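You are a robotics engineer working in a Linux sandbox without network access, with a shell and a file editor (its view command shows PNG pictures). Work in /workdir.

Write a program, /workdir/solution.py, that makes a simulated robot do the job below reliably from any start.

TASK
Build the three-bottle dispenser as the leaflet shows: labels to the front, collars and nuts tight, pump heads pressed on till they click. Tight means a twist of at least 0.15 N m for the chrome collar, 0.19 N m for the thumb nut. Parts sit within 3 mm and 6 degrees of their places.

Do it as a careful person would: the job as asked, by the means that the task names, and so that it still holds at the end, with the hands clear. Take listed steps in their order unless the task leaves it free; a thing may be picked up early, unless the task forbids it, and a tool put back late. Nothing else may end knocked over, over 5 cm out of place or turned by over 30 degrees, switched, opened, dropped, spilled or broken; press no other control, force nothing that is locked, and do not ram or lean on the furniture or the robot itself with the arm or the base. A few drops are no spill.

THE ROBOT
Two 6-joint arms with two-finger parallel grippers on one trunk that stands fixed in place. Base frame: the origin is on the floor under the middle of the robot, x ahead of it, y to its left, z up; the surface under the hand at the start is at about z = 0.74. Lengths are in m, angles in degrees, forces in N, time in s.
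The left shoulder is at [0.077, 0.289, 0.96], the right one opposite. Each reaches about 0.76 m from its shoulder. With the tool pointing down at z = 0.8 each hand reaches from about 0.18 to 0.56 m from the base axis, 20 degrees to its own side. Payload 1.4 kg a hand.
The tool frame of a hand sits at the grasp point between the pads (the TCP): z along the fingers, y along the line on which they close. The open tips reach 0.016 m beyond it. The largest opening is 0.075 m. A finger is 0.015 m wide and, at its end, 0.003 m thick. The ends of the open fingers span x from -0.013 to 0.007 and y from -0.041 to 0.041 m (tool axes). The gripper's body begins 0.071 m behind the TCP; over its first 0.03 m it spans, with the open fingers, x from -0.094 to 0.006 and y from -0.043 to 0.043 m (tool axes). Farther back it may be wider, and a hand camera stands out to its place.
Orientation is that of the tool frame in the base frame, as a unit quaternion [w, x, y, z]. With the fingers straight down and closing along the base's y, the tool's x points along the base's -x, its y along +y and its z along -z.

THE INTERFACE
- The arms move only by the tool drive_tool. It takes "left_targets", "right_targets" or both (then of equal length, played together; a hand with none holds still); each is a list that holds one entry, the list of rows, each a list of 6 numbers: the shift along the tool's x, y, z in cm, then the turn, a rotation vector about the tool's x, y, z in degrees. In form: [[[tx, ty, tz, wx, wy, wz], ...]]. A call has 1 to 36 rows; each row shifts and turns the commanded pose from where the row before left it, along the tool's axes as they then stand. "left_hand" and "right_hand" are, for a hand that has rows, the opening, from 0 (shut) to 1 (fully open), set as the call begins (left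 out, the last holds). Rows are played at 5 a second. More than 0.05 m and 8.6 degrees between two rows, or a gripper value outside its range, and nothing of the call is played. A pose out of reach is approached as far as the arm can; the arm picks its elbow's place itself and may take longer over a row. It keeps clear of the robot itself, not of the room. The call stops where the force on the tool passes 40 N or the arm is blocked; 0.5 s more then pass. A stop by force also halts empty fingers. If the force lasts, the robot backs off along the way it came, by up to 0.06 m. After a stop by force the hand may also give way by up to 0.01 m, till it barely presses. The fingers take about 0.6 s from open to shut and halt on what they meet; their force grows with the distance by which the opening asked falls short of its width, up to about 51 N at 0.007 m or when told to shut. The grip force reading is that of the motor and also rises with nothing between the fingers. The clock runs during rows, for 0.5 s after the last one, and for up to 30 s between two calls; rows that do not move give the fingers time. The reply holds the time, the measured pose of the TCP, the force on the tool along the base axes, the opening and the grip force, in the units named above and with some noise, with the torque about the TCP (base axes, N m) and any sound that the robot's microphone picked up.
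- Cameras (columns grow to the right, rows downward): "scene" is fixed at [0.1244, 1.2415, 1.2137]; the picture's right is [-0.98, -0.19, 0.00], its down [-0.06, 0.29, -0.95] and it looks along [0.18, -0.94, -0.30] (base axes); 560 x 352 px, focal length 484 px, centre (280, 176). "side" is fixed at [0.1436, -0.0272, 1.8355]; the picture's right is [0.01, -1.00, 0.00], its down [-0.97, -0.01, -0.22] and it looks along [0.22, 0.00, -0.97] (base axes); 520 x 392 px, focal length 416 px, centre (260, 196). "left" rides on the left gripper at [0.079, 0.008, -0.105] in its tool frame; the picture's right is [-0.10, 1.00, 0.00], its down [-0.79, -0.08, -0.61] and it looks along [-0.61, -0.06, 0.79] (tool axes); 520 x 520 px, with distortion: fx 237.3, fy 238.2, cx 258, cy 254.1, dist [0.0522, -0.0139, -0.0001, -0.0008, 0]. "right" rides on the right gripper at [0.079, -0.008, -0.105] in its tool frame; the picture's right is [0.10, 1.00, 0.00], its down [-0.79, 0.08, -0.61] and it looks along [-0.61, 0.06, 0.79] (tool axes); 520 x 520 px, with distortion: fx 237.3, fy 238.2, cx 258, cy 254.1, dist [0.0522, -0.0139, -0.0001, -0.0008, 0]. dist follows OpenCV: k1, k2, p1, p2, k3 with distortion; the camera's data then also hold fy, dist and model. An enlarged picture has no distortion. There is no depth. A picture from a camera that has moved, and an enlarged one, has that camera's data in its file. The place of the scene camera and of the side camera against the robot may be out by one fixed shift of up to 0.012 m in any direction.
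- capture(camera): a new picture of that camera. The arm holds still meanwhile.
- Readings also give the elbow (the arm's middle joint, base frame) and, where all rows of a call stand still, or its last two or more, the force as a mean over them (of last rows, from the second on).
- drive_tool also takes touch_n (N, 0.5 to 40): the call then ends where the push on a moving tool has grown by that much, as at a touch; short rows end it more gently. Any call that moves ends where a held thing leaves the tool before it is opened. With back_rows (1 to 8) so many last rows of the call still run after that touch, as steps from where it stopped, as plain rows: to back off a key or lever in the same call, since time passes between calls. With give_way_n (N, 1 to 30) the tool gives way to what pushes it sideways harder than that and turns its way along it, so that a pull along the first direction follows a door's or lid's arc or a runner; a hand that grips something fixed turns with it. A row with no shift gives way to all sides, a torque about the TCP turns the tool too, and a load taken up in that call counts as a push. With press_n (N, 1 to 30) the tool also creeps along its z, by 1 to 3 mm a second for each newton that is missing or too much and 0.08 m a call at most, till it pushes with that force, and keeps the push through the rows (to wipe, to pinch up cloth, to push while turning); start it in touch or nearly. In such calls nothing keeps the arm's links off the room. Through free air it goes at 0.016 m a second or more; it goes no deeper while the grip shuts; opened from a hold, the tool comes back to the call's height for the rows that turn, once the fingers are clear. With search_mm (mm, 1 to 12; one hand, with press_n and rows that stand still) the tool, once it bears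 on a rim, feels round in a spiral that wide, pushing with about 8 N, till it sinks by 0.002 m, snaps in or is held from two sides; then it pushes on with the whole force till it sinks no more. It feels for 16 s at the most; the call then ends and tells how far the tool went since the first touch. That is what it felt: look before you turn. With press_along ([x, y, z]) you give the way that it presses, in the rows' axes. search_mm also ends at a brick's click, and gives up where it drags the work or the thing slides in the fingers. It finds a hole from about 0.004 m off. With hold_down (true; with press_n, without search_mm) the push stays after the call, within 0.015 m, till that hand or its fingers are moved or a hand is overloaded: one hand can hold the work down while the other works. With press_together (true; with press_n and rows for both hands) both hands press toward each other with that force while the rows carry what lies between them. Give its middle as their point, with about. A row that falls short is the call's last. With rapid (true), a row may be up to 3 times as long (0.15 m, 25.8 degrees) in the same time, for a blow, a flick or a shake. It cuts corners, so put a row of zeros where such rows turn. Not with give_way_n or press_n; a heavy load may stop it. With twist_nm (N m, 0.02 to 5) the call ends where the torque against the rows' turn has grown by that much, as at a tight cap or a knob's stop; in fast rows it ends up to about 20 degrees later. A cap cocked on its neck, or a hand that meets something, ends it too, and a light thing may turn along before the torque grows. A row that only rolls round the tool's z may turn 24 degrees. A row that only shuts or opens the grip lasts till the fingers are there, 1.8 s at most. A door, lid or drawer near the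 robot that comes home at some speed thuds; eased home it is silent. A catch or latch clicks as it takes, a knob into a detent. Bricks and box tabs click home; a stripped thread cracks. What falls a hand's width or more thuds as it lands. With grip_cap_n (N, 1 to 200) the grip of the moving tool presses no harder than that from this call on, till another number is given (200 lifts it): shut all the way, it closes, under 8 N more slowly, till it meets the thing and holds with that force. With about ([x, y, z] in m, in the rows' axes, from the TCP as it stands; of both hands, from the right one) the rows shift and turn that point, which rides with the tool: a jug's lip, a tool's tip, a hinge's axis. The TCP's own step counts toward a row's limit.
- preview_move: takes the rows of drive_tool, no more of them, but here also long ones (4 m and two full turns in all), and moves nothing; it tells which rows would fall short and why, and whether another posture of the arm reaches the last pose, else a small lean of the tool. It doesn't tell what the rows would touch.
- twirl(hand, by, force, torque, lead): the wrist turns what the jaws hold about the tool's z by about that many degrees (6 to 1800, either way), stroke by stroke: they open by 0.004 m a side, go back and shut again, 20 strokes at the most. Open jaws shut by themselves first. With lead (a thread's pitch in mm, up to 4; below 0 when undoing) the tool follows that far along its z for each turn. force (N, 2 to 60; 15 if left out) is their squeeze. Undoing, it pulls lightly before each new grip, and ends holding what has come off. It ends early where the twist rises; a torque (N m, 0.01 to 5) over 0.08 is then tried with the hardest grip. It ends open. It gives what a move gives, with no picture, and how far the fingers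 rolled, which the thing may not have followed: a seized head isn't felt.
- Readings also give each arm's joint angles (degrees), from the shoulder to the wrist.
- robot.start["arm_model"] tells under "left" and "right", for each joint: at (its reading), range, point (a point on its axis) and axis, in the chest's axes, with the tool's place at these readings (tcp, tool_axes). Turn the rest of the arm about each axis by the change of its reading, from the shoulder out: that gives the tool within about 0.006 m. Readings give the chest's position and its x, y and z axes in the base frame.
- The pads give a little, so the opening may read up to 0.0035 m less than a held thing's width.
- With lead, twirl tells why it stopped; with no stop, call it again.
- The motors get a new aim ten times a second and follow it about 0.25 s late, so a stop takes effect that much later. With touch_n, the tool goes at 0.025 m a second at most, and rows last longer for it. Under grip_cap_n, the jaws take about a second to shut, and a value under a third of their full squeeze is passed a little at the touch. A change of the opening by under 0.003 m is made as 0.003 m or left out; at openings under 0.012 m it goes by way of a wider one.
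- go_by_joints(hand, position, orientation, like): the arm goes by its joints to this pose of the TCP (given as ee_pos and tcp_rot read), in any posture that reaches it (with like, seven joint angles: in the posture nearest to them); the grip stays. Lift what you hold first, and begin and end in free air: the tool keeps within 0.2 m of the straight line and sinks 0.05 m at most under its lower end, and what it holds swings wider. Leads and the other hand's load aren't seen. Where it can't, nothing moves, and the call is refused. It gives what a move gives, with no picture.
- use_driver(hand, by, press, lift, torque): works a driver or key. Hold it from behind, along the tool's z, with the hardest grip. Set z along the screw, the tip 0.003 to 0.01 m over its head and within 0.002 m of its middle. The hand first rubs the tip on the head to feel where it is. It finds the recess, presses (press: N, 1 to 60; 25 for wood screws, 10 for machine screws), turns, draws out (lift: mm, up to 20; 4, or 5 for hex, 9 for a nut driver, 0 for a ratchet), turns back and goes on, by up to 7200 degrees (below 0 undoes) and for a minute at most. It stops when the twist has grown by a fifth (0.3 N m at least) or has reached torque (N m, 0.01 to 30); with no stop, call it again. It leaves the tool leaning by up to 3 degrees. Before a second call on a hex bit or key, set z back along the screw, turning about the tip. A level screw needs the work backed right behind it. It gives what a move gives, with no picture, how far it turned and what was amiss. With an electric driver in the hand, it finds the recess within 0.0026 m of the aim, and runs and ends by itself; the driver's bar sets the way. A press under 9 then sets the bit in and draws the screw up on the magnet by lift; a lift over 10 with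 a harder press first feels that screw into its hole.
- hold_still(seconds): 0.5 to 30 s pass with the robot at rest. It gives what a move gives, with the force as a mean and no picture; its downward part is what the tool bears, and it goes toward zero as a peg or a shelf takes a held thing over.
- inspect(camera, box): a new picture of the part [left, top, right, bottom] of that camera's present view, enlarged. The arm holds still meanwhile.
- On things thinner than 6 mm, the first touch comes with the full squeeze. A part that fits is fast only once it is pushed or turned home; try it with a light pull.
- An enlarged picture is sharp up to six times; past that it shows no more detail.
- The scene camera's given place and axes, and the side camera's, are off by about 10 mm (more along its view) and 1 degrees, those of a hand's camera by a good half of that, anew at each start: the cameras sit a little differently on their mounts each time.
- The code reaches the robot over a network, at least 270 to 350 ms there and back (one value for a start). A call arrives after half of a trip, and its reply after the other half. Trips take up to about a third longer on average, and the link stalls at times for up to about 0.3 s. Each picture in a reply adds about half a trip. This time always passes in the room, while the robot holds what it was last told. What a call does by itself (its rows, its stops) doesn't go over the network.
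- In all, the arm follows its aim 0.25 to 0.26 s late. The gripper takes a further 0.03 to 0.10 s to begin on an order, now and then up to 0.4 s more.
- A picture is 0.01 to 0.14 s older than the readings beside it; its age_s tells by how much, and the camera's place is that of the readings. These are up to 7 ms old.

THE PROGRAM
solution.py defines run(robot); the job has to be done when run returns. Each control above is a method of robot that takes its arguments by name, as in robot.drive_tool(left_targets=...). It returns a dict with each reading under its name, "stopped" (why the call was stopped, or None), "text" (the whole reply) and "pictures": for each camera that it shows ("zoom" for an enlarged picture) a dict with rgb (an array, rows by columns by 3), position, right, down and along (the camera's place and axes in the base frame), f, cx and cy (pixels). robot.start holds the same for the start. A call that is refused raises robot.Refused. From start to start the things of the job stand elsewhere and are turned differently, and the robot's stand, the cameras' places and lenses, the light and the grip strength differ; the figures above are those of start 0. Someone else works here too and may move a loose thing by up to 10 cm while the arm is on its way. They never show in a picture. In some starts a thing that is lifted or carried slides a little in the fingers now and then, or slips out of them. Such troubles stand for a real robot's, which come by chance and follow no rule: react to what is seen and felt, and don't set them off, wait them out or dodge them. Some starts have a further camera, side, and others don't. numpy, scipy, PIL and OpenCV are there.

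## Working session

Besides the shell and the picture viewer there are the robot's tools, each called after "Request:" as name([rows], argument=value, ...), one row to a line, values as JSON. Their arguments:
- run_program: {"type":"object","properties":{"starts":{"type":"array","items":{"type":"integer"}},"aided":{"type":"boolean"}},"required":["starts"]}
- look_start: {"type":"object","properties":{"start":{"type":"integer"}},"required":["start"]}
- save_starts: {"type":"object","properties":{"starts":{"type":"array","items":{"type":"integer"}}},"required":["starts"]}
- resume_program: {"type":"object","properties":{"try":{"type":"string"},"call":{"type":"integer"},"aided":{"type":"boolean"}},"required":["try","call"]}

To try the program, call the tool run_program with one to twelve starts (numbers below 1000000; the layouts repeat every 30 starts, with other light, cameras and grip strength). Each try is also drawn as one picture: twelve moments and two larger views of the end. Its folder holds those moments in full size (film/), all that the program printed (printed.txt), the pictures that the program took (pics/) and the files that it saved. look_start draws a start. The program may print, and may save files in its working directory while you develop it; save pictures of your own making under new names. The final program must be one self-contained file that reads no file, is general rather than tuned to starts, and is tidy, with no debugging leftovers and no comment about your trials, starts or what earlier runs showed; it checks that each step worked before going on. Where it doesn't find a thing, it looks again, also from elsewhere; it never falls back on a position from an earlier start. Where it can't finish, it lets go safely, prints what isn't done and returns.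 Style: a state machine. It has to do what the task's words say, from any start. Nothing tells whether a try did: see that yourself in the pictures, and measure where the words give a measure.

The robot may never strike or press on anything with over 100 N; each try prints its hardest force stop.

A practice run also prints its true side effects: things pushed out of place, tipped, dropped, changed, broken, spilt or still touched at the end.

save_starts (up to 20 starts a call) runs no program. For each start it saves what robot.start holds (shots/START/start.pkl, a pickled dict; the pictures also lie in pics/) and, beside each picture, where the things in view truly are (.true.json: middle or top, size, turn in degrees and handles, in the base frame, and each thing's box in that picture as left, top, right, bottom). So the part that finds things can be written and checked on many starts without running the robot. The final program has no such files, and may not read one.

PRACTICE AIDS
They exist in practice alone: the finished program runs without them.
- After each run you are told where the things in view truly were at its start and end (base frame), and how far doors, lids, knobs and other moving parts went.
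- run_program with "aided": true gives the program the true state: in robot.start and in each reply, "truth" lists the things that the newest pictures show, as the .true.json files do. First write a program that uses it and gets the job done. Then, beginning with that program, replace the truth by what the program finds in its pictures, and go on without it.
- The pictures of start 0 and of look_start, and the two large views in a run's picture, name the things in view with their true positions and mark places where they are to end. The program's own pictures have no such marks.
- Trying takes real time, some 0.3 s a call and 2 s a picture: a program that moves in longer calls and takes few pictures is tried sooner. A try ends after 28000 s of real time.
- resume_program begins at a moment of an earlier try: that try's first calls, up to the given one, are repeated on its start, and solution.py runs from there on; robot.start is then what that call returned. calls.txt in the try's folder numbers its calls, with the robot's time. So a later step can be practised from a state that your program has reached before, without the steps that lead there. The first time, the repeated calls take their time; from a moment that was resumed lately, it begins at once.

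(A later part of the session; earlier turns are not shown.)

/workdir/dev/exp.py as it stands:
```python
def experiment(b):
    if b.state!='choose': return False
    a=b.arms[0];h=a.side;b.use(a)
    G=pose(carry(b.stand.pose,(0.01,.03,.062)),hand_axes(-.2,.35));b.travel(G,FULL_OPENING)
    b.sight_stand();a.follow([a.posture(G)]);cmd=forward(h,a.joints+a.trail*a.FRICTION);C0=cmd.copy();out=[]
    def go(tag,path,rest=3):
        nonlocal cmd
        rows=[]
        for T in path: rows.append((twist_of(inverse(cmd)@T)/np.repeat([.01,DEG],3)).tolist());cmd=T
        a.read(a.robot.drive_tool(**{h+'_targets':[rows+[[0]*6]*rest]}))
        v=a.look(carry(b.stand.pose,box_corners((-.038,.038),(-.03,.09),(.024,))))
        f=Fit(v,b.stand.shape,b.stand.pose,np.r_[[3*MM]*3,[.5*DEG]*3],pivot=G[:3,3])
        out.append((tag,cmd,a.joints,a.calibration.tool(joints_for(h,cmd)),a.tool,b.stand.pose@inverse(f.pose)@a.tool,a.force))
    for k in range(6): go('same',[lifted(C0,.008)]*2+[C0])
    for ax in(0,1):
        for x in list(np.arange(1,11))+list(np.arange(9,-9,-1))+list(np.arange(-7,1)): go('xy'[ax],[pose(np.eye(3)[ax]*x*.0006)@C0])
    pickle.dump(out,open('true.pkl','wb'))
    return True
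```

```bash
cd /workdir && ls && wc -l src/*.py dev/*.py && cat build.py
```

```text
build.py
dev
mont.py
pics
runs
shots
solution.py
src
start0
  147 src/10_geometry.py
  163 src/20_shapes.py
  192 src/30_vision.py
  137 src/40_kinematics.py
   98 src/50_arm.py
  100 src/60_world.py
  106 src/70_plan.py
  213 src/80_job.py
   42 dev/dims.py
   18 dev/exp.py
  105 dev/hook.py
   66 dev/kin0.py
   17 dev/lib.py
   72 dev/t1.py
   16 dev/t2.py
   19 dev/t3.py
   18 dev/t4.py
   29 dev/t5.py
   22 dev/t6.py
   14 dev/truth.py
   67 dev/vis0.py
 1661 total
import glob,sys
src='\n\n\n'.join(open(f).read().strip('\n') for f in sorted(glob.glob('/workdir/src/*.py')))+'\n'
if sys.argv[1:2]!=['final']:
    r=(sys.argv[1],int(sys.argv[2])) if len(sys.argv)>2 else None
    src+='RESUME=%r\n'%(r,)+open('/workdir/dev/hook.py').read()+open('/workdir/dev/exp.py').read()
compile(src,'solution.py','exec');open('/workdir/solution.py','w').write(src);print(len(src.split('\n')),'lines')
```

```bash
cd /workdir && cat src/00* src/10_geometry.py src/20_shapes.py
```

```text
"""Assembles the three-bottle soap dispenser in the leaflet's order.

Each arm first calibrates itself against the dispenser stand with its hand camera. Then a
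state machine fetches the parts one by one: bottles, pumps, collars, plate, nuts, heads.
Parts are measured by fitting their outlines to the pictures, before they are gripped,
in the fingers, and again once they are in place.

Lengths are in metres. A pose is a 4 x 4 matrix. A part's frame has its origin in the
middle of its underside, z up, and its label or spout toward -x.
"""
import cv2
import numpy as np
from scipy.spatial import ConvexHull
from scipy.spatial.transform import Rotation

MM = 0.001
DEG = np.pi / 180
TABLE = 0.74
UP = np.array([0.0, 0.0, 1.0])


# ------------------------------------------------------------------------------ geometry

def rotation(vector):
    return cv2.Rodrigues(np.array(vector, float))[0]


def rotation_vector(matrix):
    return Rotation.from_matrix(matrix[:3, :3]).as_rotvec()


def pose(position=(0, 0, 0), matrix=np.eye(3)):
    result = np.eye(4)
    result[:3, :3], result[:3, 3] = matrix, position
    return result


def inverse(frame):
    return pose(-frame[:3, :3].T @ frame[:3, 3], frame[:3, :3].T)


def carry(frame, points):
    return np.asarray(points) @ frame[:3, :3].T + frame[:3, 3]


def step(twist):
    """The pose made of a shift and a rotation vector."""
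    return pose(twist[:3], rotation(twist[3:]))


def twist_of(frame):
    return np.r_[frame[:3, 3], rotation_vector(frame)]


def about(point, vector):
    """The turn by a rotation vector about a point."""
    matrix = rotation(vector)
    return pose(point - matrix @ point, matrix)


def upright(position, yaw=0.0):
    return pose(position, rotation(UP * yaw))


def lifted(frame, height):
    return pose(UP * height) @ frame


def yaw_of(frame):
    return np.arctan2(frame[1, 0] - frame[0, 1], frame[0, 0] + frame[1, 1])


def tilt_of(frame):
    return np.arccos(np.clip(frame[2, 2], -1, 1))


def wrap(angle):
    return (angle + np.pi) % (2 * np.pi) - np.pi


def distance(a, b):
    """Distance between two poses, seen from above."""
    return np.hypot(*(a[:2, 3] - b[:2, 3]))


def hand_axes(azimuth, pitch, roll=0.0):
    """Tool axes: fingers down, leaning forward by pitch and sideways by roll."""
    down = np.diag([-1.0, 1.0, -1.0])
    return rotation(UP * azimuth) @ rotation([0, -pitch, 0]) @ rotation([roll, 0, 0]) @ down


def line_between(start, end, shift, turn):
    """Poses from start (left out) to end, at most shift and turn apart."""
    vector = rotation_vector(inverse(start) @ end)
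    way = end[:3, 3] - start[:3, 3]
    count = int(max(np.linalg.norm(way) / shift, np.linalg.norm(vector) / turn)) + 1
    return [pose(start[:3, 3] + way * share, start[:3, :3] @ rotation(vector * share))
            for share in np.arange(1, count + 1) / count]


def thinned(rows, spacing):
    """The first of the rows in each cell of a grid."""
    return rows[np.unique(np.round(rows / spacing) + 0.0, axis=0, return_index=True)[1]]


class Solid:
    """A convex body, for lines of sight and for clearances."""

    def __init__(self, corners):
        self.corners = np.array(corners, float)
        hull = ConvexHull(self.corners)
        self.faces, self.triangles = thinned(hull.equations, 1e-5), self.corners[hull.simplices]

    def surface(self, spacing):
        points = list(self.corners)
        for a, b, c in self.triangles:
            count = int(np.linalg.norm([b - a, c - a, c - b], axis=1).max() / spacing) + 1
            points += [a + ((b - a) * i + (c - a) * j) / count
                       for i in range(count + 1) for j in range(count + 1 - i)]
        return thinned(np.array(points), spacing)

    def gap(self, points):
        return (points @ self.faces[:, :3].T + self.faces[:, 3]).max(-1)

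    def hides(self, eye, points, margin):
        slope = (points - eye) @ self.faces[:, :3].T
        slope[np.abs(slope) < 1e-9] = 1e-9
        cut = (margin - self.faces[:, :3] @ eye - self.faces[:, 3]) / slope
        enter = np.where(slope < 0, cut, 0).max(1)
        leave = np.where(slope > 0, cut, 1).min(1)
        return enter < np.minimum(leave, 1)


def box_corners(xs, ys, zs):
    return [(x, y, z) for x in xs for y in ys for z in zs]


def box(xs, ys, zs):
    return Solid(box_corners(xs, ys, zs))


def circle_points(radius, z, centre=(0, 0), count=16):
    angle = (np.arange(count) + 0.5) * 2 * np.pi / count
    return np.c_[centre[0] + radius * np.cos(angle), centre[1] + radius * np.sin(angle),
                 np.full(count, z)]


# -------------------------------------------------------------------------------- shapes

class Shape:
    """The edges and solids of a thing. Its sizes are given in millimetres."""

    def __init__(self, spacing):
        self.spacing = spacing * MM
        self.edges = np.zeros((0, 6))       # points, each with the edge's direction
        self.tubes = []                     # round walls: their outline depends on the eye
        self.solids = []

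    def samples(self, start, end):
        length = np.linalg.norm(end - start)
        count = max(2, round(length / self.spacing))
        share = (np.arange(count)[:, None] + 0.5) / count
        return np.c_[start + share * (end - start), np.tile((end - start) / length, (count, 1))]

    def path(self, *corners):
        corners = np.array(corners) * MM
        self.edges = np.vstack([self.edges] + list(map(self.samples, corners, corners[1:])))
        return self

    def rectangle(self, xs, ys, zs):
        a, b, d, c = box_corners(xs, ys, zs)
        return self.path(a, b, c, d, a)

    def ring(self, radius, z, centre=(0, 0)):
        count = max(12, round(2 * np.pi * radius * MM / self.spacing))
        self.edges = np.vstack([self.edges, np.c_[
            circle_points(radius, z, centre, count) * MM,
            circle_points(1, 0, count=count)[:, [1, 0, 2]] * [-1, 1, 0]]])
        return self

    def block(self, xs, ys, zs):
        self.solids.append(Solid(np.array(box_corners(xs, ys, zs)) * MM))
        return self

    def rounded_block(self, xs, ys, zs, radius):
        inner = np.array(box_corners(*[(a + radius, b - radius) for a, b in (xs, ys, zs)])) * MM
        self.tubes += [(inner[i], inner[i + bit], radius * MM)
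                       for i in range(8) for bit in (1, 2, 4) if not i & bit]
        around = np.array([p for p in box_corners(*[(-1, 0, 1)] * 3) if any(p)])
        around = around / np.linalg.norm(around, axis=1, keepdims=True) * radius * MM
        self.solids.append(Solid((inner[:, None] + around).reshape(-1, 3)))
        return self

    def cylinder(self, radius, low, high, centre=(0, 0)):
        self.solids.append(Solid(np.vstack([circle_points(radius, z, centre)
                                            for z in (low, high)]) * MM))
        self.tubes.append((np.r_[centre, low] * MM, np.r_[centre, high] * MM, radius * MM))
        return self

    def outline(self, eye):
        """The edge points that the shape itself does not hide from the eye."""
        found = [self.edges]
        for start, end, radius in self.tubes:
            axis = (end - start) / np.linalg.norm(end - start)
            toward = eye - start - axis * ((eye - start) @ axis)
            ratio = radius / max(np.linalg.norm(toward), radius)
            for turn in (-1, 1):
                side = ratio * rotation(axis * turn * np.arccos(ratio)) @ toward
                found.append(self.samples(start + side, end + side))
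        found = np.vstack(found)
        for solid in self.solids:
            found = found[~solid.hides(eye, found[:, :3], -0.1 * MM)]
        return found


POCKETS = (62, 0, -62)
POSTS = (116, -116)


def stand_shape():
    shape = Shape(5).block((-38, 38), (-132, 132), (0, 24))
    for z in (0, 24):
        shape.rectangle((-38, 38), (-132, 132), (z,))
    for x, y, _ in box_corners((-38, 38), (-132, 132), (0,)):
        shape.path((x, y, 0), (x, y, 24))
    for y in POCKETS:
        shape.rectangle((-34.8, -27.8), (y - 23, y + 23), (24,))
        shape.rectangle((-38,), (y - 26, y + 26), (4.7, 18.1))
    for centre in [(0, y) for y in POSTS]:
        shape.cylinder(6.9, 24, 92, centre).ring(6.9, 92, centre)
        shape.cylinder(3.9, 92, 108.5, centre).ring(3.9, 108.5, centre)
    return shape


def bottle_shape():
    shape = Shape(2.5).rounded_block((-22, 22), (-22, 22), (0, 81), 3.6)
    shape.rectangle((-22,), (-18, 18), (26, 72.5))
    return shape.cylinder(11.9, 86, 96).ring(11.9, 96).ring(7.2, 97.5)


def pump_shape():
    shape = Shape(1.5).cylinder(11, 68, 69.5).ring(11, 69.5).cylinder(7, 69.5, 82).ring(7, 82)
    return shape.cylinder(4, 83, 97).ring(4, 97)


def collar_shape():
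    return Shape(2).cylinder(15.8, 0, 13.5).ring(15.8, 0).ring(14.9, 15).ring(7.6, 15)


def nut_shape():
    shape = Shape(2).cylinder(7.9, 0, 4.3).ring(7.9, 0).cylinder(12.9, 4.3, 13).ring(12.9, 4.3)
    return shape.ring(12.2, 14).ring(4.35, 14)


def head_shape():
    shape = Shape(1.5).cylinder(10.9, 0, 10.8).ring(10.9, 0)
    shape.cylinder(12.95, 10.8, 19.4).ring(12.95, 10.8).ring(12.95, 19.4)
    return shape.rounded_block((-31.8, -10), (-3.85, 3.85), (13, 19.35), 1.7)


def plate_shape():
    shape = Shape(4).block((-25, 25), (-132, 132), (0, 2)).rectangle((-25, 25), (-132, 132), (2,))
    for y in POCKETS:
        shape.ring(18.8, 2, (0, y))
    for y in POSTS:
        shape.ring(5.1, 2, (0, y))
    return shape


DECK = Shape(5).block((-200, 165), (-430, 430), (700, 825))
UNSEEN = Shape(5).block((165, 900), (-900, 900), (700, 860))    # the table, until it is surveyed
RACK = Shape(5).block((-24, 24), (-32, 32), (-6, 67))       # around one pump
EASEL = Shape(5)                                            # where the leaflet may lean
EASEL.solids.append(Solid(np.array(box_corners((170, 500), (-300, 300), (0,))
                                   + box_corners((330, 500), (-300, 300), (280,))) * MM))


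def finger_solids(side):
    """One finger in the tool's frame, with its pad at y = 0."""
    levels = [(16, -5.5, 2.2), (-4, -26, 7), (-40, -66, 22), (-52, -100, 27), (-68, -100, 27)]
    slices = [box_corners((back, 6), (0, side * thick), (z,)) for z, back, thick in levels]
    return [Solid(np.array(a + b) * MM) for a, b in zip(slices, slices[1:])]


FINGERS = {side: finger_solids(side) for side in (-1, 1)}
PALM = box((-0.100, 0.010), (-0.048, 0.048), (-0.092, -0.058))
WRIST = Solid(np.vstack([circle_points(0.033, z, (-0.044, 0), 8) for z in (-0.092, -0.2)]))
CAMERA = box((0.068, 0.104), (-0.026, 0.026), (-0.138, -0.100))
EYE = np.array([0.079, 0, -0.105])
FINGERTIP = np.array([5.5, 0, 16]) * MM       # the corner that the hand's camera sees as the tip
FULL_OPENING = 0.075


def hand_solids(tool, opening):
    """The fingers and the palm, as a list of (pose, solids)."""
    return [(tool, [PALM])] + [(tool @ pose((0, side * opening / 2, 0)), FINGERS[side])
                               for side in (-1, 1)]




FINGER_POINTS = {side: np.vstack([solid.surface(spacing * MM) for solid, spacing
                                  in zip(FINGERS[side], (4, 8, 14, 14))]) for side in (-1, 1)}
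BODY_POINTS = np.vstack([solid.surface(16 * MM) for solid in (PALM, WRIST, CAMERA)])


def hand_points(opening):
    """Points all over the hand, in the tool's frame."""
    return np.vstack([BODY_POINTS] + [FINGER_POINTS[side] + (0, side * opening / 2, 0)
                                      for side in (-1, 1)])cat: 'src/00*': No such file or directory
```

```bash
cd /workdir && cat src/30_vision.py src/40_kinematics.py
```

```text
# -------------------------------------------------------------------------------- vision

def sample(image, pixels):
    """The image's values at these pixels (an array of any shape, by 2); zero outside of it."""
    flat = pixels.reshape(-1, 2).astype(np.float32)
    padded = np.resize(flat, (len(flat) // 512 + 1, 512, 2))
    values = cv2.remap(image, padded, None, cv2.INTER_LINEAR).reshape(-1, *image.shape[2:])
    return values[:len(flat)].reshape(pixels.shape[:-1] + image.shape[2:])


def hidden(eye, points, bodies):
    """Which points the bodies, each a pose and a list of solids, hide from the eye."""
    covered = np.zeros(len(points), bool)
    for frame, solids in bodies:
        back = inverse(frame)
        for solid in solids:
            covered |= solid.hides(carry(back, eye), carry(back, points), 0.7 * MM)
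    return covered


class View:
    """A picture with its lens. Its pose is the camera's as read, until the arm corrects it."""

    def __init__(self, picture):
        axes = np.array([picture['right'], picture['down'], picture['along']]).T
        self.pose = pose(picture['position'], Rotation.from_matrix(axes).as_matrix())
        self.focal = np.array([picture['f'], picture.get('fy', picture['f'])])
        self.centre = np.array([picture['cx'], picture['cy']]) - 0.5
        self.dist = np.array(picture.get('dist', np.zeros(5)), float)
        self.rgb = np.ascontiguousarray(picture['rgb'])
        self.size = np.array(self.rgb.shape[1::-1])
        self.light = cv2.GaussianBlur((self.rgb.astype(np.float32) / 255) ** 2, (0, 0), 0.7)
        self.hand = []

    def project(self, points):
        local = carry(inverse(self.pose), points)
        depth = np.maximum(local[..., 2], 1e-3)
        x, y = local[..., 0] / depth, local[..., 1] / depth
        square = np.minimum(x * x + y * y, 3)
        k1, k2, p1, p2 = self.dist[:4]
        gain = 1 + k1 * square + k2 * square ** 2
        return np.stack([x * gain + 2 * p1 * x * y + p2 * (square + 2 * x * x),
                         y * gain + 2 * p2 * x * y + p1 * (square + 2 * y * y)],
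                        -1) * self.focal + self.centre

    def rays(self, pixels):
        """Directions through these pixels, in the camera's own axes."""
        flat = ((np.array(pixels, float) - self.centre) / self.focal).reshape(-1, 1, 2)
        flat = cv2.undistortPoints(flat, np.eye(3), self.dist).reshape(-1, 2)
        return np.c_[flat, np.ones(len(flat))]

    def sees(self, points, others=()):
        """Which points lie in the picture, clear of the hand and of the other things."""
        pixels = self.project(points)
        inside = ((pixels > 4) & (pixels < self.size - 5)).all(1)
        return inside & ~hidden(self.pose[:3, 3], points, [*self.hand, *others])

    def scale(self, point):
        """Pixels to the metre at that point."""
        return self.focal[0] / max(carry(inverse(self.pose), point)[2], 0.02)


class Edges:
    """What a picture shows across the outline of a shape at a given pose."""

    def __init__(self, view, shape, frame, pivot, others, reach):
        local = shape.outline(carry(inverse(frame), view.pose[:3, 3]))
        points, along = carry(frame, local[:, :3]), local[:, 3:] @ frame[:3, :3].T
        seen = view.sees(points, others)
        self.share = seen.mean()
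        self.local, points, along = local[seen, :3], points[seen], along[seen]
        self.pixels = view.project(points)
        slopes = np.stack([view.project(points + axis * 1e-5) - self.pixels
                           for axis in np.eye(3)], -1) / 1e-5
        tangent = np.einsum('nij,nj->ni', slopes, along)
        tangent /= np.linalg.norm(tangent, axis=1, keepdims=True) + 1e-9
        normal = tangent[:, ::-1] * [1, -1]
        push = np.einsum('ni,nij->nj', normal, slopes)
        self.jacobian = np.c_[push, np.cross(points - pivot, push)]
        self.noise = np.hypot(0.35, 0.12 * MM * np.linalg.norm(push, axis=1))
        self.offsets = np.arange(-int(reach) - 2, int(reach) + 2.1, 0.5)
        across = self.pixels[:, None] + self.offsets[:, None] * normal[:, None]
        profile = sum(sample(view.light, across + side * tangent[:, None])
                      for side in (-1.5, 0, 1.5)) / 3
        self.offsets = self.offsets[2:-2]
        change = profile[:, 4:] - profile[:, :-4]
        self.slope = np.linalg.norm(change, axis=2)
        self.contrast = np.linalg.norm(change / (profile[:, 4:] + profile[:, :-4] + 0.03), axis=2)

    def scores(self, twists, slack):
        """How well the outline would lie on edges after each of these small moves."""
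        strength = (self.contrast / (self.contrast + 0.15)).astype(np.float32)
        strength = cv2.dilate(strength, np.ones((1, 2 * int(slack) + 1)))
        strength = cv2.GaussianBlur(strength, (4 * int(slack) + 3, 1), 0)
        index = np.round((twists @ self.jacobian.T - self.offsets[0]) * 2).astype(int)
        index = np.clip(index, 0, len(self.offsets) - 1)
        return strength[np.arange(len(strength)), index].sum(1)

    def nearest(self, reach):
        """For each point, the offset of the edge beside it and whether it is distinct."""
        slope = self.slope
        peak = (slope[:, 1:-1] >= slope[:, :-2]) & (slope[:, 1:-1] > slope[:, 2:])
        merit = peak * np.sqrt(self.contrast[:, 1:-1]) * np.exp(
            -0.5 * (self.offsets[1:-1] / reach) ** 2)
        rows, best = np.arange(len(slope)), merit.argmax(1) + 1
        before, top, after = (slope[rows, best + shift] for shift in (-1, 0, 1))
        offset = self.offsets[best] + 0.25 * (before - after) / np.minimum(
            before - 2 * top + after, -1e-9)
        return offset, (merit.max(1) > 0) & (self.contrast[rows, best] > 0.045)


class Fit:
    """The pose of a shape that puts its outline on the edges in a picture.

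    spread holds, as columns, the moves (shift and turn about the pivot) by which the guess may
    be off, each one standard deviation long. quality is the share of the visible outline that
    found its edge.
    """

    def __init__(self, view, shape, guess, spread, others=(), pivot=None):
        self.view, self.shape, self.guess, self.others = view, shape, guess, others
        self.spread = np.diag(spread) if np.ndim(spread) == 1 else spread
        self.spread = self.spread[:, self.spread.any(0)]
        self.pivot = guess[:3, 3] if pivot is None else pivot
        self.pose, self.quality, self.share, self.count = guess, 0.0, 0.0, 0
        self.amounts = np.zeros(self.spread.shape[1])
        if self.search():
            self.refine()

    def edges(self, reach):
        twist = self.spread @ self.amounts
        self.pose = pose(twist[:3]) @ about(self.pivot, twist[3:]) @ self.guess
        return Edges(self.view, self.shape, self.pose, self.pivot + twist[:3], self.others, reach)

    def search(self):
        """Tries many moves within the spread, and narrows down on the best."""
        edges = self.edges(2)
        if len(edges.local) < 12:
            return False
        width = np.percentile(np.linalg.norm(edges.jacobian @ self.spread, axis=1), 85)
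        edges = self.edges(min(3.5 * width + 3, 110))
        random = np.random.default_rng(0)
        pool = random.normal(size=(1500, len(self.amounts))) * 1.3
        for narrow in (0.4, 0.25, 0.15, 0.08):
            score = edges.scores(pool @ self.spread.T, 0.6 * narrow * width) / len(edges.local)
            best = pool[np.argsort(score - 0.004 * (pool ** 2).sum(1))[::-1][:25]]
            pool = np.repeat(best, 30, 0)
            pool += random.normal(size=pool.shape) * narrow * random.random((len(pool), 1))
        self.amounts = best[0]
        return True

    def refine(self):
        for loose in (6, 4, 3, 2, 1.5, 1.5):
            edges = self.edges(12)
            if len(edges.local) < 12:
                self.quality = 0.0
                return
            offset, distinct = edges.nearest(1 + loose * np.median(edges.noise))
            slope = edges.jacobian @ self.spread
            change = np.zeros(len(self.amounts))
            for _ in range(4):
                miss = (offset - slope @ change) / edges.noise
                weight = distinct / edges.noise ** 2 / (1 + (miss / loose) ** 2) ** 2 / 4
                normal = slope.T @ (weight[:, None] * slope) + np.eye(len(change))
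                change = np.linalg.solve(normal, slope.T @ (weight * offset) - self.amounts)
            self.amounts = self.amounts + change
        self.information = edges.jacobian.T @ (weight[:, None] * edges.jacobian)
        self.matched = distinct & (np.abs(miss) < 2.5)
        self.local, self.share = edges.local, edges.share
        self.quality, self.count = self.matched.mean(), self.matched.sum()
        self.twist = self.spread @ self.amounts
        self.edges(2)


def fingertip(view, expected, inward, scale):
    """The pixel of a fingertip's inner corner, or None if it does not stand out clearly."""
    reach, fine = int(16 * MM * scale), 8
    corner = np.maximum(expected.round().astype(int) - reach, 0)
    patch = view.light[corner[1]:corner[1] + 2 * reach, corner[0]:corner[0] + 2 * reach].max(2)
    patch = cv2.resize(patch, None, fx=fine, fy=fine, interpolation=cv2.INTER_CUBIC)
    dark, light = np.percentile(patch[-fine:], 5), np.median(patch)
    labels = cv2.connectedComponents((patch < (dark + light) / 2).astype(np.uint8))[1]
    if dark > 0.35 * light:
        return None
    rows, columns = np.nonzero(labels == labels[-1, patch[-1].argmin()])
    across = columns[rows == rows.min() + int(1.5 * MM * scale * fine)]
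    if rows.min() == 0 or not len(across) or not 2.2 < np.ptp(across) / fine / scale / MM < 4.4:
        return None
    edge = inward * ((inward * across).max() + 0.5)
    return corner + (np.array([edge + 0.5, rows.min()]) / fine - 0.5)


# ---------------------------------------------------------------------------- kinematics

SHOULDERS = {'left': np.array([0.06, 0.3, 0.96]), 'right': np.array([0.06, -0.3, 0.96])}
JOINT_AXES = np.array([[0, 0, 1], [0, 1, 0], [0, 1, 0], [0, 1, 0], [-1, 0, 0], [0, 0, -1]], float)
JOINT_POINTS = np.array([[0, 0, 0], [0.02, 0, 0], [0.02, 0, 0.264], [0.265, 0, 0.324],
                         [0.265, 0, 0.25], [0.265, 0, 0.25]])
JOINT_ZERO = np.array([0, 0, 90, 90, 0, 0]) * DEG
TOOL_AT_ZERO = pose((0.221, 0, 0.0837), hand_axes(0, 0))
JOINT_LOW = np.array([-120, -60, 27, -80, -75, -114]) * DEG
JOINT_HIGH = np.array([120, 114, 168, 86, 75, 114]) * DEG
UPPER_ARM, FOREARM, FOREARM_BEND = 0.264, np.hypot(0.245, 0.06), np.arctan2(0.06, 0.245)


def forward(side, joints):
    frame = pose(SHOULDERS[side])
    for axis, point, angle in zip(JOINT_AXES, JOINT_POINTS, joints - JOINT_ZERO):
        frame = frame @ about(point, axis * angle)
    return frame @ TOOL_AT_ZERO


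def joints_for(side, tool):
    """The joint angles for a tool pose; out of reach, the elbow comes out straight."""
    wrist = carry(tool, (-0.044, 0, -0.1663)) - SHOULDERS[side]
    base = np.arctan2(wrist[1], wrist[0])
    axes = rotation(-UP * base) @ tool[:3, :3]
    swing, pitch = np.arcsin(np.clip(-axes[1, 2], -1, 1)), np.arctan2(axes[0, 2], -axes[2, 2])
    out = np.hypot(*wrist[:2]) - 0.02 - 0.074 * np.sin(pitch)
    high = wrist[2] + 0.074 * np.cos(pitch)
    bend = np.arccos(np.clip((out ** 2 + high ** 2 - UPPER_ARM ** 2 - FOREARM ** 2)
                             / (2 * UPPER_ARM * FOREARM), -1, 1))
    shoulder = np.arctan2(out, high) - np.arctan2(FOREARM * np.sin(bend),
                                                  UPPER_ARM + FOREARM * np.cos(bend))
    elbow = bend + FOREARM_BEND
    roll = np.arctan2(*(hand_axes(0, pitch, -swing).T @ axes)[1::-1, 0])
    return np.array([base, shoulder, elbow, np.pi - pitch - shoulder - elbow, swing, roll])


def bending(joints):
    """Rough moments of the arm's weight about its joints, in N m."""
    upper = np.sin(joints[1])
    fore = np.sin(joints[1] + joints[2] - FOREARM_BEND)
    hand = np.sin(joints[1:4].sum())
    wrist = 1.6 * hand * np.cos(joints[4]) - 0.25 * np.cos(joints[1:4].sum()) * np.cos(joints[5])
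    elbow = wrist + 5 * fore
    return np.array([0, elbow + 8.5 * upper, elbow, wrist,
                     -0.4 * np.sin(joints[4]) + 0.25 * np.sin(joints[5]), 0])


class Calibration:
    """Where a hand's camera truly is, given what the motors read. A Kalman filter learns the
    joints' offsets and sag, the seat of the arm and of the camera, and a rest that only holds
    near the last posture."""

    OFFSET, SAG, BASE, MOUNT, REST = (slice(6 * i, 6 * i + 6) for i in range(5))
    DOUBT = np.r_[np.array([1, 1, 1, 2.5, 2, 2]) * DEG,
                  np.array([0, 0.08, 0.1, 0.6, 0.6, 0]) * DEG,
                  0.015, 0.015, 0.008, 0.6 * DEG, 0.8 * DEG, 2.5 * DEG,
                  [5 * MM] * 3, [1.2 * DEG] * 3,
                  [0.6 * MM] * 3, [0.15 * DEG] * 3]

    def __init__(self, side, mount):
        self.side, self.mount = side, mount
        self.values = np.zeros(30)
        self.covariance = np.diag(self.DOUBT ** 2)
        self.posture = np.zeros(6)

    def nearness(self, joints):
        return np.exp(-(np.linalg.norm(joints - self.posture) / (45 * DEG)) ** 2)

    def seat(self, values):
        shoulder = pose(SHOULDERS[self.side])
        return shoulder @ step(values[self.BASE]) @ inverse(shoulder)

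    def tool(self, joints, values=None):
        values = self.values if values is None else values
        bent = joints + values[self.OFFSET] + values[self.SAG] * bending(joints)
        return (self.seat(values) @ forward(self.side, bent)
                @ step(values[self.REST] * self.nearness(joints)))

    def camera(self, joints, values=None):
        values = self.values if values is None else values
        return self.tool(joints, values) @ self.mount @ step(values[self.MOUNT])

    def joints(self, tool):
        """What the motors read when the tool truly has this pose."""
        tool = inverse(self.seat(self.values)) @ tool
        joints = joints_for(self.side, tool) - self.values[self.OFFSET]
        rest = step(self.values[self.REST] * self.nearness(joints))
        joints = joints_for(self.side, tool @ inverse(rest)) - self.values[self.OFFSET]
        return joints - self.values[self.SAG] * bending(joints)

    def predict(self, joints, pivot):
        """Moves the filter to this posture. Returns how the world, seen from the camera, seems
        to shift and turn about the pivot with each value."""
        keep = np.ones(30)
        keep[self.REST] = self.nearness(joints)
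        self.values *= keep
        self.covariance = (self.covariance * np.outer(keep, keep)
                           + np.diag((1 - keep ** 2) * self.DOUBT ** 2))
        self.posture = joints
        camera, centre = self.camera(joints), pose(pivot)
        return np.array([twist_of(inverse(centre) @ camera @ inverse(
            self.camera(joints, self.values + unit * 1e-5)) @ centre) / 1e-5
            for unit in np.eye(30)]).T

    def learn(self, slopes, fit):
        expected = slopes @ self.covariance @ slopes.T
        gain = self.covariance @ slopes.T @ np.linalg.inv(expected)
        self.values += gain @ fit.twist
        left = np.linalg.inv(np.linalg.inv(expected) + fit.information)
        self.covariance -= gain @ (expected - left) @ gain.T



    def learn_fingertips(self, view, opening):
        """Sets the camera right against the fingers. Returns whether they were made out."""
        tips = np.array([(FINGERTIP + (0, opening / 2, 0)) * (1, side, 1) for side in (-1, 1)])

        def expected(values):
            view.pose = self.mount @ step(values[self.MOUNT])
            return view.project(tips).ravel()

        found = [fingertip(view, pixel, inward, view.scale(tips[0]))
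                 for pixel, inward in zip(expected(self.values).reshape(2, 2), (1, -1))]
        if any(pixel is None for pixel in found):
            return False
        slopes = np.array([expected(self.values + unit * 1e-5) - expected(self.values)
                           for unit in np.eye(30)]).T / 1e-5
        miss = np.ravel(found) - expected(self.values)
        weight = np.linalg.inv(slopes @ self.covariance @ slopes.T
                               + np.eye(4) * (0.2 * MM * view.scale(tips[0])) ** 2)
        if miss @ weight @ miss > 30:
            return False
        gain = self.covariance @ slopes.T @ weight
        self.values += gain @ miss
        self.covariance -= gain @ slopes @ self.covariance
        return True
```

```bash
cd /workdir && cat src/50_arm.py src/60_world.py src/70_plan.py
```

```text
# ---------------------------------------------------------------------------------- arms

class Trouble(Exception):
    """A step did not work as it should."""


def strain(joints):
    """Grows as joints near their limits, and is infinite beyond them."""
    room = np.minimum(joints - JOINT_LOW, JOINT_HIGH - joints)
    return np.exp(-room / (10 * DEG)).sum() if room.min() > 2 * DEG else np.inf


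class Arm:
    """Moves a hand to true poses, making up for the calibration and for the joints' friction."""

    FRICTION = np.array([0.1, 0.3, 0.25, 0.55, 0.4, 0.5]) * DEG     # how far a joint trails

    def __init__(self, robot, side):
        self.robot, self.side = robot, side
        self.trail = np.zeros(6)        # the way each joint last moved, from -1 to 1
        self.read(robot.start)
        self.lens = View(robot.start['pictures'][side])
        self.calibration = Calibration(side, inverse(forward(side, self.joints)) @ self.lens.pose)

    def read(self, reply):
        turn = Rotation.from_quat(np.roll(reply[self.side + '_tcp_rot'], -1))
        self.joints = joints_for(self.side, pose(reply[self.side + '_ee_pos'], turn.as_matrix()))
        self.opening = reply[self.side + '_gripper_width']
        self.force = np.array(reply.get(self.side + '_mean force', reply[self.side + '_force']))
        self.torque = np.array(reply[self.side + '_wrist_torque'])
        self.stopped, self.text = reply.get('stopped'), reply.get('text', '')

    @property
    def tool(self):
        return self.calibration.tool(self.joints)

    def posture(self, tool):
        return self.calibration.joints(tool)

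    def rows(self, path):
        command, last, rows = forward(self.side, self.joints + self.trail * self.FRICTION), self.joints, []
        for joints in path:
            self.trail = np.clip(self.trail + 3 * (joints - last) / self.FRICTION, -1, 1)
            target = forward(self.side, joints + self.trail * self.FRICTION)
            rows.append((twist_of(inverse(command) @ target) / np.repeat([0.01, DEG], 3)).tolist())
            command, last = target, joints
        return rows

    def follow(self, path, opening=None, rest=3, **options):
        """Plays a list of postures and rests for some rows. Returns whether it was stopped."""
        rows = self.rows(path) + [[0.0] * 6] * rest
        if opening is not None:
            options[self.side + '_hand'] = float(min(opening / FULL_OPENING, 1))
        for first in range(0, len(rows), 36):
            options[self.side + '_targets'] = [rows[first:first + 36]]
            self.read(self.robot.drive_tool(**options))
            if self.stopped:
                self.trail[:] = 0
                return True
        return False

    def move(self, goal, stride=0.015, **options):
        """Goes straight to a pose. Returns whether it was stopped."""
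        return self.follow([self.posture(tool)
                            for tool in line_between(self.tool, goal, stride, 5 * DEG)], **options)

    def settle(self, goal, tolerance=0.4 * MM, **options):
        """Goes straight to a pose, and corrects what is left."""
        for _ in range(3):
            if self.move(goal, **options):
                raise Trouble('the %s hand met something' % self.side)
            miss = twist_of(inverse(goal) @ self.tool)
            if np.linalg.norm(miss * np.repeat([1, 0.05], 3)) < tolerance:
                return

    def grip(self, opening, force=200):
        self.follow([], opening, rest=7 if opening == 0 else 3, grip_cap_n=force)

    def look(self, points=None):
        """A picture from the hand's camera, enlarged on the points if there are any."""
        if points is None:
            view = View(self.robot.capture(camera=self.side)['pictures'][self.side])
        else:
            self.lens.pose = self.calibration.camera(self.joints)
            pixels, size = self.lens.project(points), self.lens.size.min()
            half = np.clip(np.ptp(pixels, axis=0).max() * 0.56 + 10, size / 12, size / 2 - 1)
            middle = np.clip((pixels.min(0) + pixels.max(0)) / 2, half, size - half)
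            frame = np.r_[middle - half, middle + half].astype(int).tolist()
            view = View(self.robot.inspect(camera=self.side, box=frame)['pictures']['zoom'])
        self.joints = joints_for(self.side, view.pose @ inverse(self.calibration.mount))
        return self.correct(view)

    def correct(self, view):
        view.pose = self.calibration.camera(self.joints)
        view.hand = hand_solids(self.tool, self.opening)
        return view


# --------------------------------------------------------------------------------- world

class Kind:
    """How a kind of part is handled. Sizes are given in millimetres.

    width: across the grip; floor: the lowest that the fingers may reach on it; draw: how far it is
    lifted to come free; seat: its height on the stand; drop: its way down from where it is
    clear of everything to the seat; keyed: whether its yaw matters.
    """

    def __init__(self, name, shape, width, floor, draw, seat, drop, keyed=False):
        self.name, self.shape, self.keyed = name, shape, keyed
        self.width, self.floor, self.draw, self.seat, self.drop = np.array(
            [width, floor, draw, seat, drop]) * MM
        self.points = np.vstack([solid.surface(9 * MM) for solid in shape.solids])


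BOTTLE = Kind('bottle', bottle_shape(), 23.8, 87.5, 30, 6, 18, keyed=True)
PUMP = Kind('pump', pump_shape(), 14, 71, 80, 36, 68)
COLLAR = Kind('collar', collar_shape(), 31.6, 2.5, 25, 92, 42)
PLATE = Kind('plate', plate_shape(), 50, -4, 30, 92, 42, keyed=True)
NUT = Kind('nut', nut_shape(), 25.8, 4, 25, 96, 14)
HEAD = Kind('head', head_shape(), 26, 8, 25, 122, 12, keyed=True)
SPARE = 0.014                           # the fingers open by this much more than a part's width
HOVER = 0.025                           # a hand stops this far above for a look
STOPOVER = 1.0                          # the cost of putting a part down on the way
PAD = np.array([-1, 0, 10]) * MM        # the point between the pads that meets a part's axis


class Thing:
    def __init__(self, shape, frame, kind=None, colour=None):
        self.shape, self.pose, self.kind, self.colour = shape, frame, kind, colour
        corners = np.vstack([solid.corners for solid in shape.solids])
        self.low, self.high = corners.min(0), corners.max(0)

    def corners(self):
        return carry(self.pose, box_corners(*zip(self.low, self.high)))

    def gap(self, points):
        """The least distance to the points, as far as it is a small one."""
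        local = carry(inverse(self.pose), points)
        local = local[((local > self.low - 0.04) & (local < self.high + 0.04)).all(1)]
        return min(solid.gap(local).min(initial=0.04) for solid in self.shape.solids)


def part(kind, frame, colour=None):
    return Thing(kind.shape, frame, kind, colour)


def crowding(points, things, scale):
    """Grows as the points come within some times scale of things or of the table."""
    gaps = np.array([thing.gap(points) for thing in things] + [points[:, 2].min() - TABLE + 2 * MM])
    return np.exp(-gaps / scale).sum() + 100 * np.sum(gaps < 0.5 * MM)


def grasp(kind, frame, azimuth, pitch, roll=0.0):
    """The tool's pose for holding a part that stands at this pose."""
    axes = hand_axes(azimuth, pitch, roll)
    height = kind.floor + (6 * np.cos(pitch) + 7 * np.sin(pitch)) * MM
    return pose(carry(frame, UP * height) - axes @ PAD, axes)


def viewpoint(target, axes, forward_angle, side_angle, reach):
    """The tool's pose from which its camera sees the target at these angles from the fingers."""
    sight = np.array([-np.tan(forward_angle), np.tan(side_angle), 1])
    return pose(target - axes @ (EYE + reach * sight / np.linalg.norm(sight)), axes)


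def postures_between(side, start, end):
    """Postures from start (left out) to end, each within one row of the one before."""
    middle = forward(side, (start + end) / 2)
    way = sum(np.abs(twist_of(inverse(middle) @ forward(side, joints))) for joints in (start, end))
    count = int(max(np.linalg.norm(way[:3]) / 0.025, np.linalg.norm(way[3:]) / (5.5 * DEG))) + 1
    return list(np.linspace(start, end, count + 1)[1:])


def route(arm, goal, points, things):
    """The postures that take the hand, and what it holds, to a pose by a low, clear way."""
    start, best = arm.tool, (np.inf, None)
    higher = max(start[2, 3], goal[2, 3])
    for height in (0, higher, higher + 0.03, higher + 0.06, higher + 0.1, higher + 0.15):
        stops = [arm.joints]
        for tool in (start, goal):
            if height > tool[2, 3] + 0.005:
                stops.append(np.clip(arm.posture(lifted(tool, height - tool[2, 3])),
                                     JOINT_LOW + 6 * DEG, JOINT_HIGH - 6 * DEG))
        stops.append(arm.posture(goal))
        path = sum((postures_between(arm.side, *pair) for pair in zip(stops, stops[1:])), [])
        checked = np.vstack([path, (np.array([arm.joints] + path[:-1]) + path) / 2])
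        cost = 0.01 * len(path) + sum(
            crowding(carry(arm.calibration.tool(joints), points), things, 8 * MM)
            for joints in checked)
        best = min(best, (cost, path), key=lambda option: option[0])
        if best[0] < 0.01 * len(path) + 0.05:
            break
    if best[0] >= 100:
        raise Trouble('no clear way for the %s hand' % arm.side)
    return best[1]


# ------------------------------------------------------------------------------ planning

AZIMUTHS = wrap(np.arange(24) * 15 * DEG)


def leans(kind):
    """The pitches and rolls that the hand may have on a part."""
    if kind is PLATE:
        return [(pitch * DEG, roll * DEG) for pitch in (-20, -10, 0, 10, 20, 30)
                for roll in (-15, -10, -5, 0, 5, 10, 15)]
    return [(pitch * DEG, 0.0) for pitch in (0, 8, 16, 23, 30, 36, 42)]


def sides(kind):
    """Which of the azimuths, counted from a part's own x, it can be gripped from."""
    across = np.abs(np.sin(AZIMUTHS))
    return across > 0.99 if kind is PLATE else across < (0.51 if kind is HEAD else 2)


def effort(arm, kind, frame, rise, things, azimuths):
    """For each lean and azimuth, how awkward it is to hold a part here and rise from here."""
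    points = hand_points(kind.width + SPARE)
    marks = carry(frame, np.vstack([circle_points(0.012, z, count=4) for z in (0, kind.floor + 0.01)]))
    near = [thing for thing in things if thing.shape is DECK or thing.shape is EASEL
            or distance(thing.pose, frame) < 0.35]
    table = np.full((len(leans(kind)), len(AZIMUTHS)), np.inf)
    for row, (pitch, roll) in enumerate(leans(kind)):
        for column in np.flatnonzero(azimuths):
            tool = grasp(kind, frame, yaw_of(frame) + AZIMUTHS[column], pitch, roll)
            cost = strain(arm.posture(tool)) + strain(arm.posture(lifted(tool, rise)))
            if cost < np.inf:
                eye = carry(tool, EYE)
                table[row, column] = (
                    cost + (pitch / (45 * DEG)) ** 2 + (roll / (12 * DEG)) ** 2
                    + 2 * crowding(carry(tool, points), near, 4 * MM)
                    + 2 * crowding(carry(lifted(tool, rise / 2), points), near, 4 * MM)
                    + hidden(eye, marks, [(thing.pose, thing.shape.solids) for thing in near]).mean())
    return table


class Plan:
    """One hand takes a part, by this grasp, to this pose: its seat or a stop on the table."""

    def __init__(self, arm, thing, table, goal, seated):
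        row, self.column = np.unravel_index(table.argmin(), table.shape)
        self.arm, self.thing, self.goal, self.seated = arm, thing, goal, seated
        self.cost, self.row = table.min(), row

    def grasp(self):
        frame = self.thing.pose
        return grasp(self.thing.kind, frame, yaw_of(frame) + AZIMUTHS[self.column],
                     *leans(self.thing.kind)[self.row])


def free_spot(stand, arms, things):
    """A bare place on the table near the stand, handy for these arms."""
    ring = np.vstack([circle_points(radius, 0.012, count=12) for radius in (0.02, 0.05)])
    spots = [stand.pose @ pose((x, y, 0)) for x in np.arange(-0.15, 0.06, 0.025)
             for y in np.arange(-0.3, 0.31, 0.025)]

    def cost(spot):
        reach = np.array([distance(spot, pose(SHOULDERS[arm.side])) for arm in arms])
        return (np.mean(((reach - 0.35) / 0.12) ** 2) + np.exp((0.24 - spot[0, 3]) / 0.03)
                + 3 * crowding(carry(spot, ring), things, 10 * MM))

    return min(spots, key=cost)


def plan_transfer(arms, choice, seat, stand, things):
    """The easiest way to bring one of these like parts to the seat, or nearer to it."""
    kind = choice[0].kind
    everywhere = np.ones(len(AZIMUTHS), bool)
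    placing, best_side, plans = {}, {}, []
    for arm in arms:
        table = effort(arm, kind, seat, kind.drop + HOVER, things, sides(kind))
        if kind in (COLLAR, NUT):
            table = (table + np.roll(table, 2, 1) + np.roll(table, -2, 1)) / 2
        best_side[arm] = table.argmin(1)
        placing[arm] = table if kind.keyed else table.min(1, keepdims=True) * everywhere
    picking = {(arm, thing): effort(arm, kind, thing.pose, max(kind.draw, HOVER),
                                    [other for other in things if other is not thing], sides(kind))
               for arm in arms for thing in choice}
    for (arm, thing), table in picking.items():
        plan = Plan(arm, thing, table + placing[arm], seat, True)
        if not kind.keyed:
            turn = AZIMUTHS[best_side[arm][plan.row]] - AZIMUTHS[plan.column]
            plan.goal = seat @ upright((0, 0, 0), turn)
        plans.append(plan)
    (first, thing), table = min(picking.items(), key=lambda item: item[1].min())
    second = min(arms, key=lambda arm: placing[arm].min())
    least = table.min() + placing[second].min() + STOPOVER
    if kind not in (PUMP, PLATE) and least < min(plan.cost for plan in plans):
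        spot = free_spot(stand, (first, second), things)
        others = [other for other in things if other is not thing]
        there = {arm: effort(arm, kind, spot, HOVER, others, everywhere) for arm in {first, second}}
        for shift, turn in enumerate(AZIMUTHS):
            plan = Plan(first, thing, table + np.roll(there[first], -shift, 1),
                        spot @ upright((0, 0, 0), turn), False)
            plan.cost += STOPOVER + (np.roll(there[second], -shift, 1) + placing[second]).min()
            plans.append(plan)
    best = min(plans, key=lambda plan: plan.cost)
    if best.cost >= 100:
        raise Trouble('no way to take the %s to its place' % kind.name)
    return best
```

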